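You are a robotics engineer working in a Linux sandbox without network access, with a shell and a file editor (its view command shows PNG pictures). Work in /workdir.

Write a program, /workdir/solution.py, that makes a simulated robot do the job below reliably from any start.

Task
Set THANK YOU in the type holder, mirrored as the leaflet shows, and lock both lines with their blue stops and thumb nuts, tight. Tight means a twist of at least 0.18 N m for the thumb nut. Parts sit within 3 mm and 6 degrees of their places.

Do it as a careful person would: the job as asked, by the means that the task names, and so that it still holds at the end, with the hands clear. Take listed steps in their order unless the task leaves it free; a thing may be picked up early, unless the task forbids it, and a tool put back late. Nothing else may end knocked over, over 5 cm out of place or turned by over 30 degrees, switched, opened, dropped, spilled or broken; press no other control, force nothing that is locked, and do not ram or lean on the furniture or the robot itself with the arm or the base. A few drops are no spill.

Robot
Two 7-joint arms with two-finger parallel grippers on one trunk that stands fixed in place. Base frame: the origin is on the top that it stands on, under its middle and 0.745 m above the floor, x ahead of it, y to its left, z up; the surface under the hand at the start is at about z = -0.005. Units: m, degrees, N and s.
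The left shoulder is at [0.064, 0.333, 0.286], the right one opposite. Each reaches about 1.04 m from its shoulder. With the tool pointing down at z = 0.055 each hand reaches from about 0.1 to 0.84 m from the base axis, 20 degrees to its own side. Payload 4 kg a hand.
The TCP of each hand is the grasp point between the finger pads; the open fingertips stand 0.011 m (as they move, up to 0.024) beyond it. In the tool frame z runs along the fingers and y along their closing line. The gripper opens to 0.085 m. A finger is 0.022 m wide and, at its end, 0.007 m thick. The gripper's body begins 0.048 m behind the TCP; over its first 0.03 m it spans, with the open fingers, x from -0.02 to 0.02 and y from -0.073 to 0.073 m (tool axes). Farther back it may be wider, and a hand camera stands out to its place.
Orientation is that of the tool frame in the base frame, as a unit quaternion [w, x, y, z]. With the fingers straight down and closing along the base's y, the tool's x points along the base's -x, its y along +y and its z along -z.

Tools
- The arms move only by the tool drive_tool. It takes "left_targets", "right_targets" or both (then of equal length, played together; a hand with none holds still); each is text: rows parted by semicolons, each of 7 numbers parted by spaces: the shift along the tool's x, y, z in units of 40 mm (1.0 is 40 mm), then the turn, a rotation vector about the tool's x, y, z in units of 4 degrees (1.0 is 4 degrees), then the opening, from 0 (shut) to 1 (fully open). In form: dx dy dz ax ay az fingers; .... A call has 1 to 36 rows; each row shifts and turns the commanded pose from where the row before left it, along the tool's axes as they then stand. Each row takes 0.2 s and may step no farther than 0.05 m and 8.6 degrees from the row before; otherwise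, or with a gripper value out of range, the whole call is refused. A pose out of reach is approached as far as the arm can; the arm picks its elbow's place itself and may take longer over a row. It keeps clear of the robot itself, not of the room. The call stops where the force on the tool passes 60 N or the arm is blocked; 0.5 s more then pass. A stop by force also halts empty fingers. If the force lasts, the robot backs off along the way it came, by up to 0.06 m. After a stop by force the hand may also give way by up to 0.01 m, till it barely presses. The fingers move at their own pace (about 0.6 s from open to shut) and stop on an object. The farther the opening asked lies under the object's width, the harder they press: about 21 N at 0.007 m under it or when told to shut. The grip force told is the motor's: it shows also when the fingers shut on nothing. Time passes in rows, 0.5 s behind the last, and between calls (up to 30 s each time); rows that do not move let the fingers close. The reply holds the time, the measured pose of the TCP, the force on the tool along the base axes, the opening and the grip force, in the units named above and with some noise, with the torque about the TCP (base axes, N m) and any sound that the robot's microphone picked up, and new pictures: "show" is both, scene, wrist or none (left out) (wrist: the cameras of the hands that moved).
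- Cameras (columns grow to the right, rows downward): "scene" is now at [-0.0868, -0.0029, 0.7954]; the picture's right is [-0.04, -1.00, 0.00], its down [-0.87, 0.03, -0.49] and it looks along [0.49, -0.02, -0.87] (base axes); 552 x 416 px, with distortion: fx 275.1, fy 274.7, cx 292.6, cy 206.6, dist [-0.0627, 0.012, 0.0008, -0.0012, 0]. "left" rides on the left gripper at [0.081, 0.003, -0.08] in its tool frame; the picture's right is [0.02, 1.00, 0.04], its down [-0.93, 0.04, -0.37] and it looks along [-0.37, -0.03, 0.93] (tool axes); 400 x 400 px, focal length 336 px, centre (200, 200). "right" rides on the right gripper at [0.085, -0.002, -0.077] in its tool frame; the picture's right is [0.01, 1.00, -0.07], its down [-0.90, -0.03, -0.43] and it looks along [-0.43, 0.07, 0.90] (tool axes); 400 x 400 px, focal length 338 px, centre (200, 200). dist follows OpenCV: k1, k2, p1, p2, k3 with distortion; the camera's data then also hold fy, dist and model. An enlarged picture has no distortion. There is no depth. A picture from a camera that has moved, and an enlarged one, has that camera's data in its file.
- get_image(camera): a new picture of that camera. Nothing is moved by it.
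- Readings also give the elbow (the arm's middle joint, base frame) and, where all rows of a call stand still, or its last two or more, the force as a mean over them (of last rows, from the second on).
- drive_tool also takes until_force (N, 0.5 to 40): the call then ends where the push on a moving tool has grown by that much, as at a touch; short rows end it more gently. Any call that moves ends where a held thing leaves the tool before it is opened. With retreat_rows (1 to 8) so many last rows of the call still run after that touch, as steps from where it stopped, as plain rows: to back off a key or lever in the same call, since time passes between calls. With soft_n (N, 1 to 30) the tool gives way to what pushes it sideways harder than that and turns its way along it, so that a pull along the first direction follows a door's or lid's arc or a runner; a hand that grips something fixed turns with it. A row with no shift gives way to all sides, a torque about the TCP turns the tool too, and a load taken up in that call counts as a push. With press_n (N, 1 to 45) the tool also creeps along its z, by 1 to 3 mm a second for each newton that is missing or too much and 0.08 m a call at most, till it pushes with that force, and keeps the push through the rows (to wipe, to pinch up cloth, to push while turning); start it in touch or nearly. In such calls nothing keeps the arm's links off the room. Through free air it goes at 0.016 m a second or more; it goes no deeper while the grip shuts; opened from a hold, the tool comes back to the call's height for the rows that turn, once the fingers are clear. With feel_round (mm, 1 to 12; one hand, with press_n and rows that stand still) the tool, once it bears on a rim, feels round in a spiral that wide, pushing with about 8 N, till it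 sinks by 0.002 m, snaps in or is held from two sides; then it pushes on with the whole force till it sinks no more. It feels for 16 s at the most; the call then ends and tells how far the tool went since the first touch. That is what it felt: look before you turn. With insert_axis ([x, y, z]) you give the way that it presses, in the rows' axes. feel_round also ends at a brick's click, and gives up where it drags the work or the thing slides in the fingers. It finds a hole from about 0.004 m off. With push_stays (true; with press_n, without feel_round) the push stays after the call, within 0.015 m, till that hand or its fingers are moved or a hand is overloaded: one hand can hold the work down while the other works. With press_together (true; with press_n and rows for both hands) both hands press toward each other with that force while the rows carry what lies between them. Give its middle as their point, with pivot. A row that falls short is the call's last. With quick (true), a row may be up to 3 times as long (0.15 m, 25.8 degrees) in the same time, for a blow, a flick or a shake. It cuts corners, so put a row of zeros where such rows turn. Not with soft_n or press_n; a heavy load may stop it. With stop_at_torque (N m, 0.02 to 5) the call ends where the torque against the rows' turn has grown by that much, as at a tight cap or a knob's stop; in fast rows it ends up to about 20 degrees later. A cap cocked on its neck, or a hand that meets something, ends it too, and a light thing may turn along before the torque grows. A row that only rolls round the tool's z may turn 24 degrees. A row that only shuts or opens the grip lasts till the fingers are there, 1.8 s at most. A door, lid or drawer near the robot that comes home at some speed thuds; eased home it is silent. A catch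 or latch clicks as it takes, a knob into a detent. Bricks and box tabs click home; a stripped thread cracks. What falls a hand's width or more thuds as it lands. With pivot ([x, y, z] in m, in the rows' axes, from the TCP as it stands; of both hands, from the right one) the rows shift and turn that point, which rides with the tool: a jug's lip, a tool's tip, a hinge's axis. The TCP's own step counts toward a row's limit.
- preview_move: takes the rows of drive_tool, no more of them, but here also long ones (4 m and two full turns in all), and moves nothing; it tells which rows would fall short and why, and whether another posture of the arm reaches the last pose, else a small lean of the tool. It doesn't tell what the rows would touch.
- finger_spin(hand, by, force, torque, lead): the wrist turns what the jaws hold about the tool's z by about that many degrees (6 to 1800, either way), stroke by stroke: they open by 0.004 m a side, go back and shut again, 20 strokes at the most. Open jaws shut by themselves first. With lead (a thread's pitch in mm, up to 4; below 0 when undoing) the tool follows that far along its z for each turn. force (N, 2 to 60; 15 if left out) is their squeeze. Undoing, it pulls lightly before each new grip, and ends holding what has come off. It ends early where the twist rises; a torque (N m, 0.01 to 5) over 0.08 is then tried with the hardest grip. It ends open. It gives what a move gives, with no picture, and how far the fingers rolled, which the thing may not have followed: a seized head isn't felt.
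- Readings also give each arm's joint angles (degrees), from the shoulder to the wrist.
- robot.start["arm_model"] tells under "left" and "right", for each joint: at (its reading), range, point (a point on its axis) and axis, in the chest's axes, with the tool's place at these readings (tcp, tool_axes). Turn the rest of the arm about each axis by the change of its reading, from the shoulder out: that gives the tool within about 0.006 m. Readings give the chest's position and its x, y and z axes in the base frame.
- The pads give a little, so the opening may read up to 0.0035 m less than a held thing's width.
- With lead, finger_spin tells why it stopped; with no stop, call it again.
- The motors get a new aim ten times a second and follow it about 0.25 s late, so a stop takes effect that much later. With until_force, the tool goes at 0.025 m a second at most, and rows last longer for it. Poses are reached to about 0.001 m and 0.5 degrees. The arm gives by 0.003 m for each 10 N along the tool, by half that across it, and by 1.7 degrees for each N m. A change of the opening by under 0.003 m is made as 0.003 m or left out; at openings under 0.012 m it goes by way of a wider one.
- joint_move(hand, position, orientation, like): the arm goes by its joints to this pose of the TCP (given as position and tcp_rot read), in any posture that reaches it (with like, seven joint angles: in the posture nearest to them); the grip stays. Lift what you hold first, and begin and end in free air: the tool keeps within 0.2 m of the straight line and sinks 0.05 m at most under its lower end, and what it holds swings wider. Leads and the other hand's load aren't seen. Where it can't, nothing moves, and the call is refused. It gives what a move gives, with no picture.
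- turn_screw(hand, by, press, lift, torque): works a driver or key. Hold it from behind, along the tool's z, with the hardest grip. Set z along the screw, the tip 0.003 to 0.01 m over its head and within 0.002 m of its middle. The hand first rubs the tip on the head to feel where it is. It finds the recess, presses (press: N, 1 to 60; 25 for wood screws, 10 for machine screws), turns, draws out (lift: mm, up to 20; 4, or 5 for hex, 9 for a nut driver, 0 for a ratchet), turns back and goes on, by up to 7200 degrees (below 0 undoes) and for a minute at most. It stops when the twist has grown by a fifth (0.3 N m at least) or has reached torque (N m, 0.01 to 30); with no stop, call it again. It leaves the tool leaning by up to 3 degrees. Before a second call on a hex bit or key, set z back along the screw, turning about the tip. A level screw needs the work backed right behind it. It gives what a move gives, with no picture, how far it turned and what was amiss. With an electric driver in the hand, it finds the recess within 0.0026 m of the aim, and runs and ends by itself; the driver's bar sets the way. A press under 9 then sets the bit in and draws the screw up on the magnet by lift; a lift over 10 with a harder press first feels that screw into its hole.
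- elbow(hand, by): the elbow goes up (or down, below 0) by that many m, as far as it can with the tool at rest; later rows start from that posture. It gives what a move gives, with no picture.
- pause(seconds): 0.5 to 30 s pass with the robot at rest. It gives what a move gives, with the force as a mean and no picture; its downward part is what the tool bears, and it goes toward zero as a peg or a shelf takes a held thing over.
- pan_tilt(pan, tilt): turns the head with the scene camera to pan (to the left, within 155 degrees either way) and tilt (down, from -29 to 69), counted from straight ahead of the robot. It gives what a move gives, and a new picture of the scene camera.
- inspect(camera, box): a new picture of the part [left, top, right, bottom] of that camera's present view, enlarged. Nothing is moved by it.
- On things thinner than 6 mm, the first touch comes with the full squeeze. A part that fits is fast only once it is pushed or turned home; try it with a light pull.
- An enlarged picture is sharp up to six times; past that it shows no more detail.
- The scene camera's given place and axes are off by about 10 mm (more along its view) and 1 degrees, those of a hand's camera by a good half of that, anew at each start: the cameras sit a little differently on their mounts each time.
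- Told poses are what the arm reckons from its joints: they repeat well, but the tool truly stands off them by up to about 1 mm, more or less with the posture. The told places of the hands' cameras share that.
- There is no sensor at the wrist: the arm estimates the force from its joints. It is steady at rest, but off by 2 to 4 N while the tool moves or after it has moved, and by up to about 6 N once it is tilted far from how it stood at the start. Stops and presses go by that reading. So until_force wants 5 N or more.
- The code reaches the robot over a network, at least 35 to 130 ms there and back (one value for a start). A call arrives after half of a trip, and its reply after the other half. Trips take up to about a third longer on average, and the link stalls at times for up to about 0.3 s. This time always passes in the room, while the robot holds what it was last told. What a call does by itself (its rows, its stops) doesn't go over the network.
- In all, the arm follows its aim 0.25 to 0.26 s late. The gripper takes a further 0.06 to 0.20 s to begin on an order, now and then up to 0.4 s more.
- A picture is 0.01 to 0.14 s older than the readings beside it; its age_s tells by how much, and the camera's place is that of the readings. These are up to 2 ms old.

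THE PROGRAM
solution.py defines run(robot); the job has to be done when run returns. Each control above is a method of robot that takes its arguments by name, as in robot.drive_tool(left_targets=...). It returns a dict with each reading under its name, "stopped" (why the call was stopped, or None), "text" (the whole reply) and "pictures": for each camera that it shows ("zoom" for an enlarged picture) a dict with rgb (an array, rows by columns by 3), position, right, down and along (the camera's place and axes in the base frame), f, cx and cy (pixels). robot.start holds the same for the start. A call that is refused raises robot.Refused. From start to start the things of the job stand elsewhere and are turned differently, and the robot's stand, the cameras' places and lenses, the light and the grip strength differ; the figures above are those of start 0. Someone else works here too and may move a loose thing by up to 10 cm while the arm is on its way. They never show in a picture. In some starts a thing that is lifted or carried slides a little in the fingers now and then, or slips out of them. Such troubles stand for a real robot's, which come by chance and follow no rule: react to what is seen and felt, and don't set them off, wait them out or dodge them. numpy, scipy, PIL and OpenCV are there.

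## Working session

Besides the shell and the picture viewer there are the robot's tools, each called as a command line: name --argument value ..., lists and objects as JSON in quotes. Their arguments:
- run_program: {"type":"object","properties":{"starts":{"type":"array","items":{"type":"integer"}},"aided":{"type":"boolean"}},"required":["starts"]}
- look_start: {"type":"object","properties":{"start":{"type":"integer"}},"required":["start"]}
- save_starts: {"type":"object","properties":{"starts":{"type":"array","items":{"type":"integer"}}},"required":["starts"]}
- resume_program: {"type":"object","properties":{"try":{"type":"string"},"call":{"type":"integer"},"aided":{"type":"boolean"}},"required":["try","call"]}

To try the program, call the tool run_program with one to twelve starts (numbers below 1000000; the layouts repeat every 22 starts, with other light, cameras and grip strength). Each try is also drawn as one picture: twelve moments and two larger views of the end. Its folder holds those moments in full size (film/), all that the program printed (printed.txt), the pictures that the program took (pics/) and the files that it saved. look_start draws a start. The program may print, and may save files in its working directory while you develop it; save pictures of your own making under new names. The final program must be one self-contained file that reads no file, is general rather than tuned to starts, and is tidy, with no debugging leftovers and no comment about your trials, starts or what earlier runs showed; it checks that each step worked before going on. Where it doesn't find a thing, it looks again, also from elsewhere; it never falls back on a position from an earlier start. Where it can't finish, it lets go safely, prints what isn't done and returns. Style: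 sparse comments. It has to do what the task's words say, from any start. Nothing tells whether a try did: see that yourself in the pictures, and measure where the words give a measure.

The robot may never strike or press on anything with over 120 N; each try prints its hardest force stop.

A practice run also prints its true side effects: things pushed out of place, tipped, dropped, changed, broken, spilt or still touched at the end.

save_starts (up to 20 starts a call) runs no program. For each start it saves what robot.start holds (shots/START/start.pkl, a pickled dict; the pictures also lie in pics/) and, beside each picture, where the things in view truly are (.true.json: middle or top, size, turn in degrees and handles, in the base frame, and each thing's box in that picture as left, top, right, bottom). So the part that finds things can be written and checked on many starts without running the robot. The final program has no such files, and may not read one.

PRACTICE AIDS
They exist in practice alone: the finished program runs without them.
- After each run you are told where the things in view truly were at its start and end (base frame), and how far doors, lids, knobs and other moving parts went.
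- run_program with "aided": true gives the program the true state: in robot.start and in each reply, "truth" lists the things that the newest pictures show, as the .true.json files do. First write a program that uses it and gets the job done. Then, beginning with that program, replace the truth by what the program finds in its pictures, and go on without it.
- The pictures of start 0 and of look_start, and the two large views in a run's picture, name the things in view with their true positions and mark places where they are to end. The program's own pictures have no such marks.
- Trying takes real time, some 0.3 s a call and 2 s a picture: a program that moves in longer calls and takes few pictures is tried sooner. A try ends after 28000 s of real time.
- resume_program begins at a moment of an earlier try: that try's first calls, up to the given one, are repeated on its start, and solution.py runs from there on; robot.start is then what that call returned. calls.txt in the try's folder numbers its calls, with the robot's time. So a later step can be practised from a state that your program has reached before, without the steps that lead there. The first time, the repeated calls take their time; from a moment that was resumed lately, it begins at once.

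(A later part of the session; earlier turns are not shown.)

View /workdir/dev/a.png

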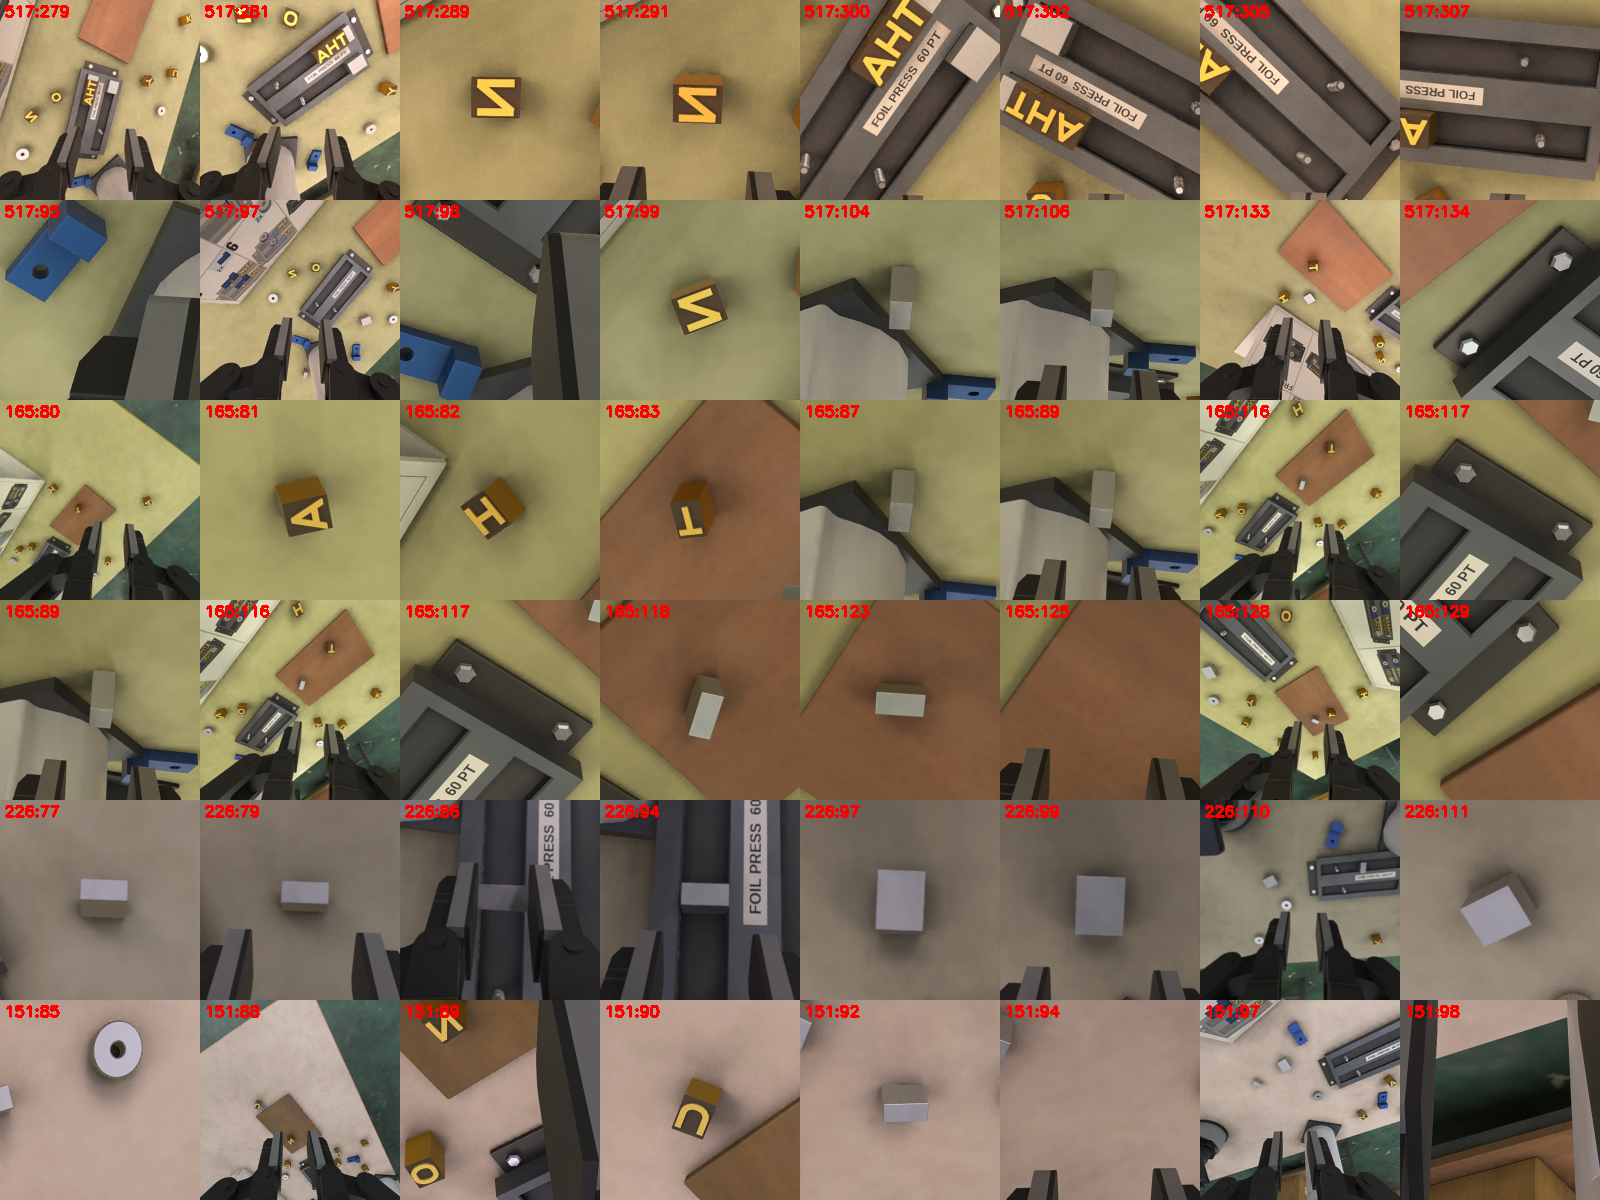

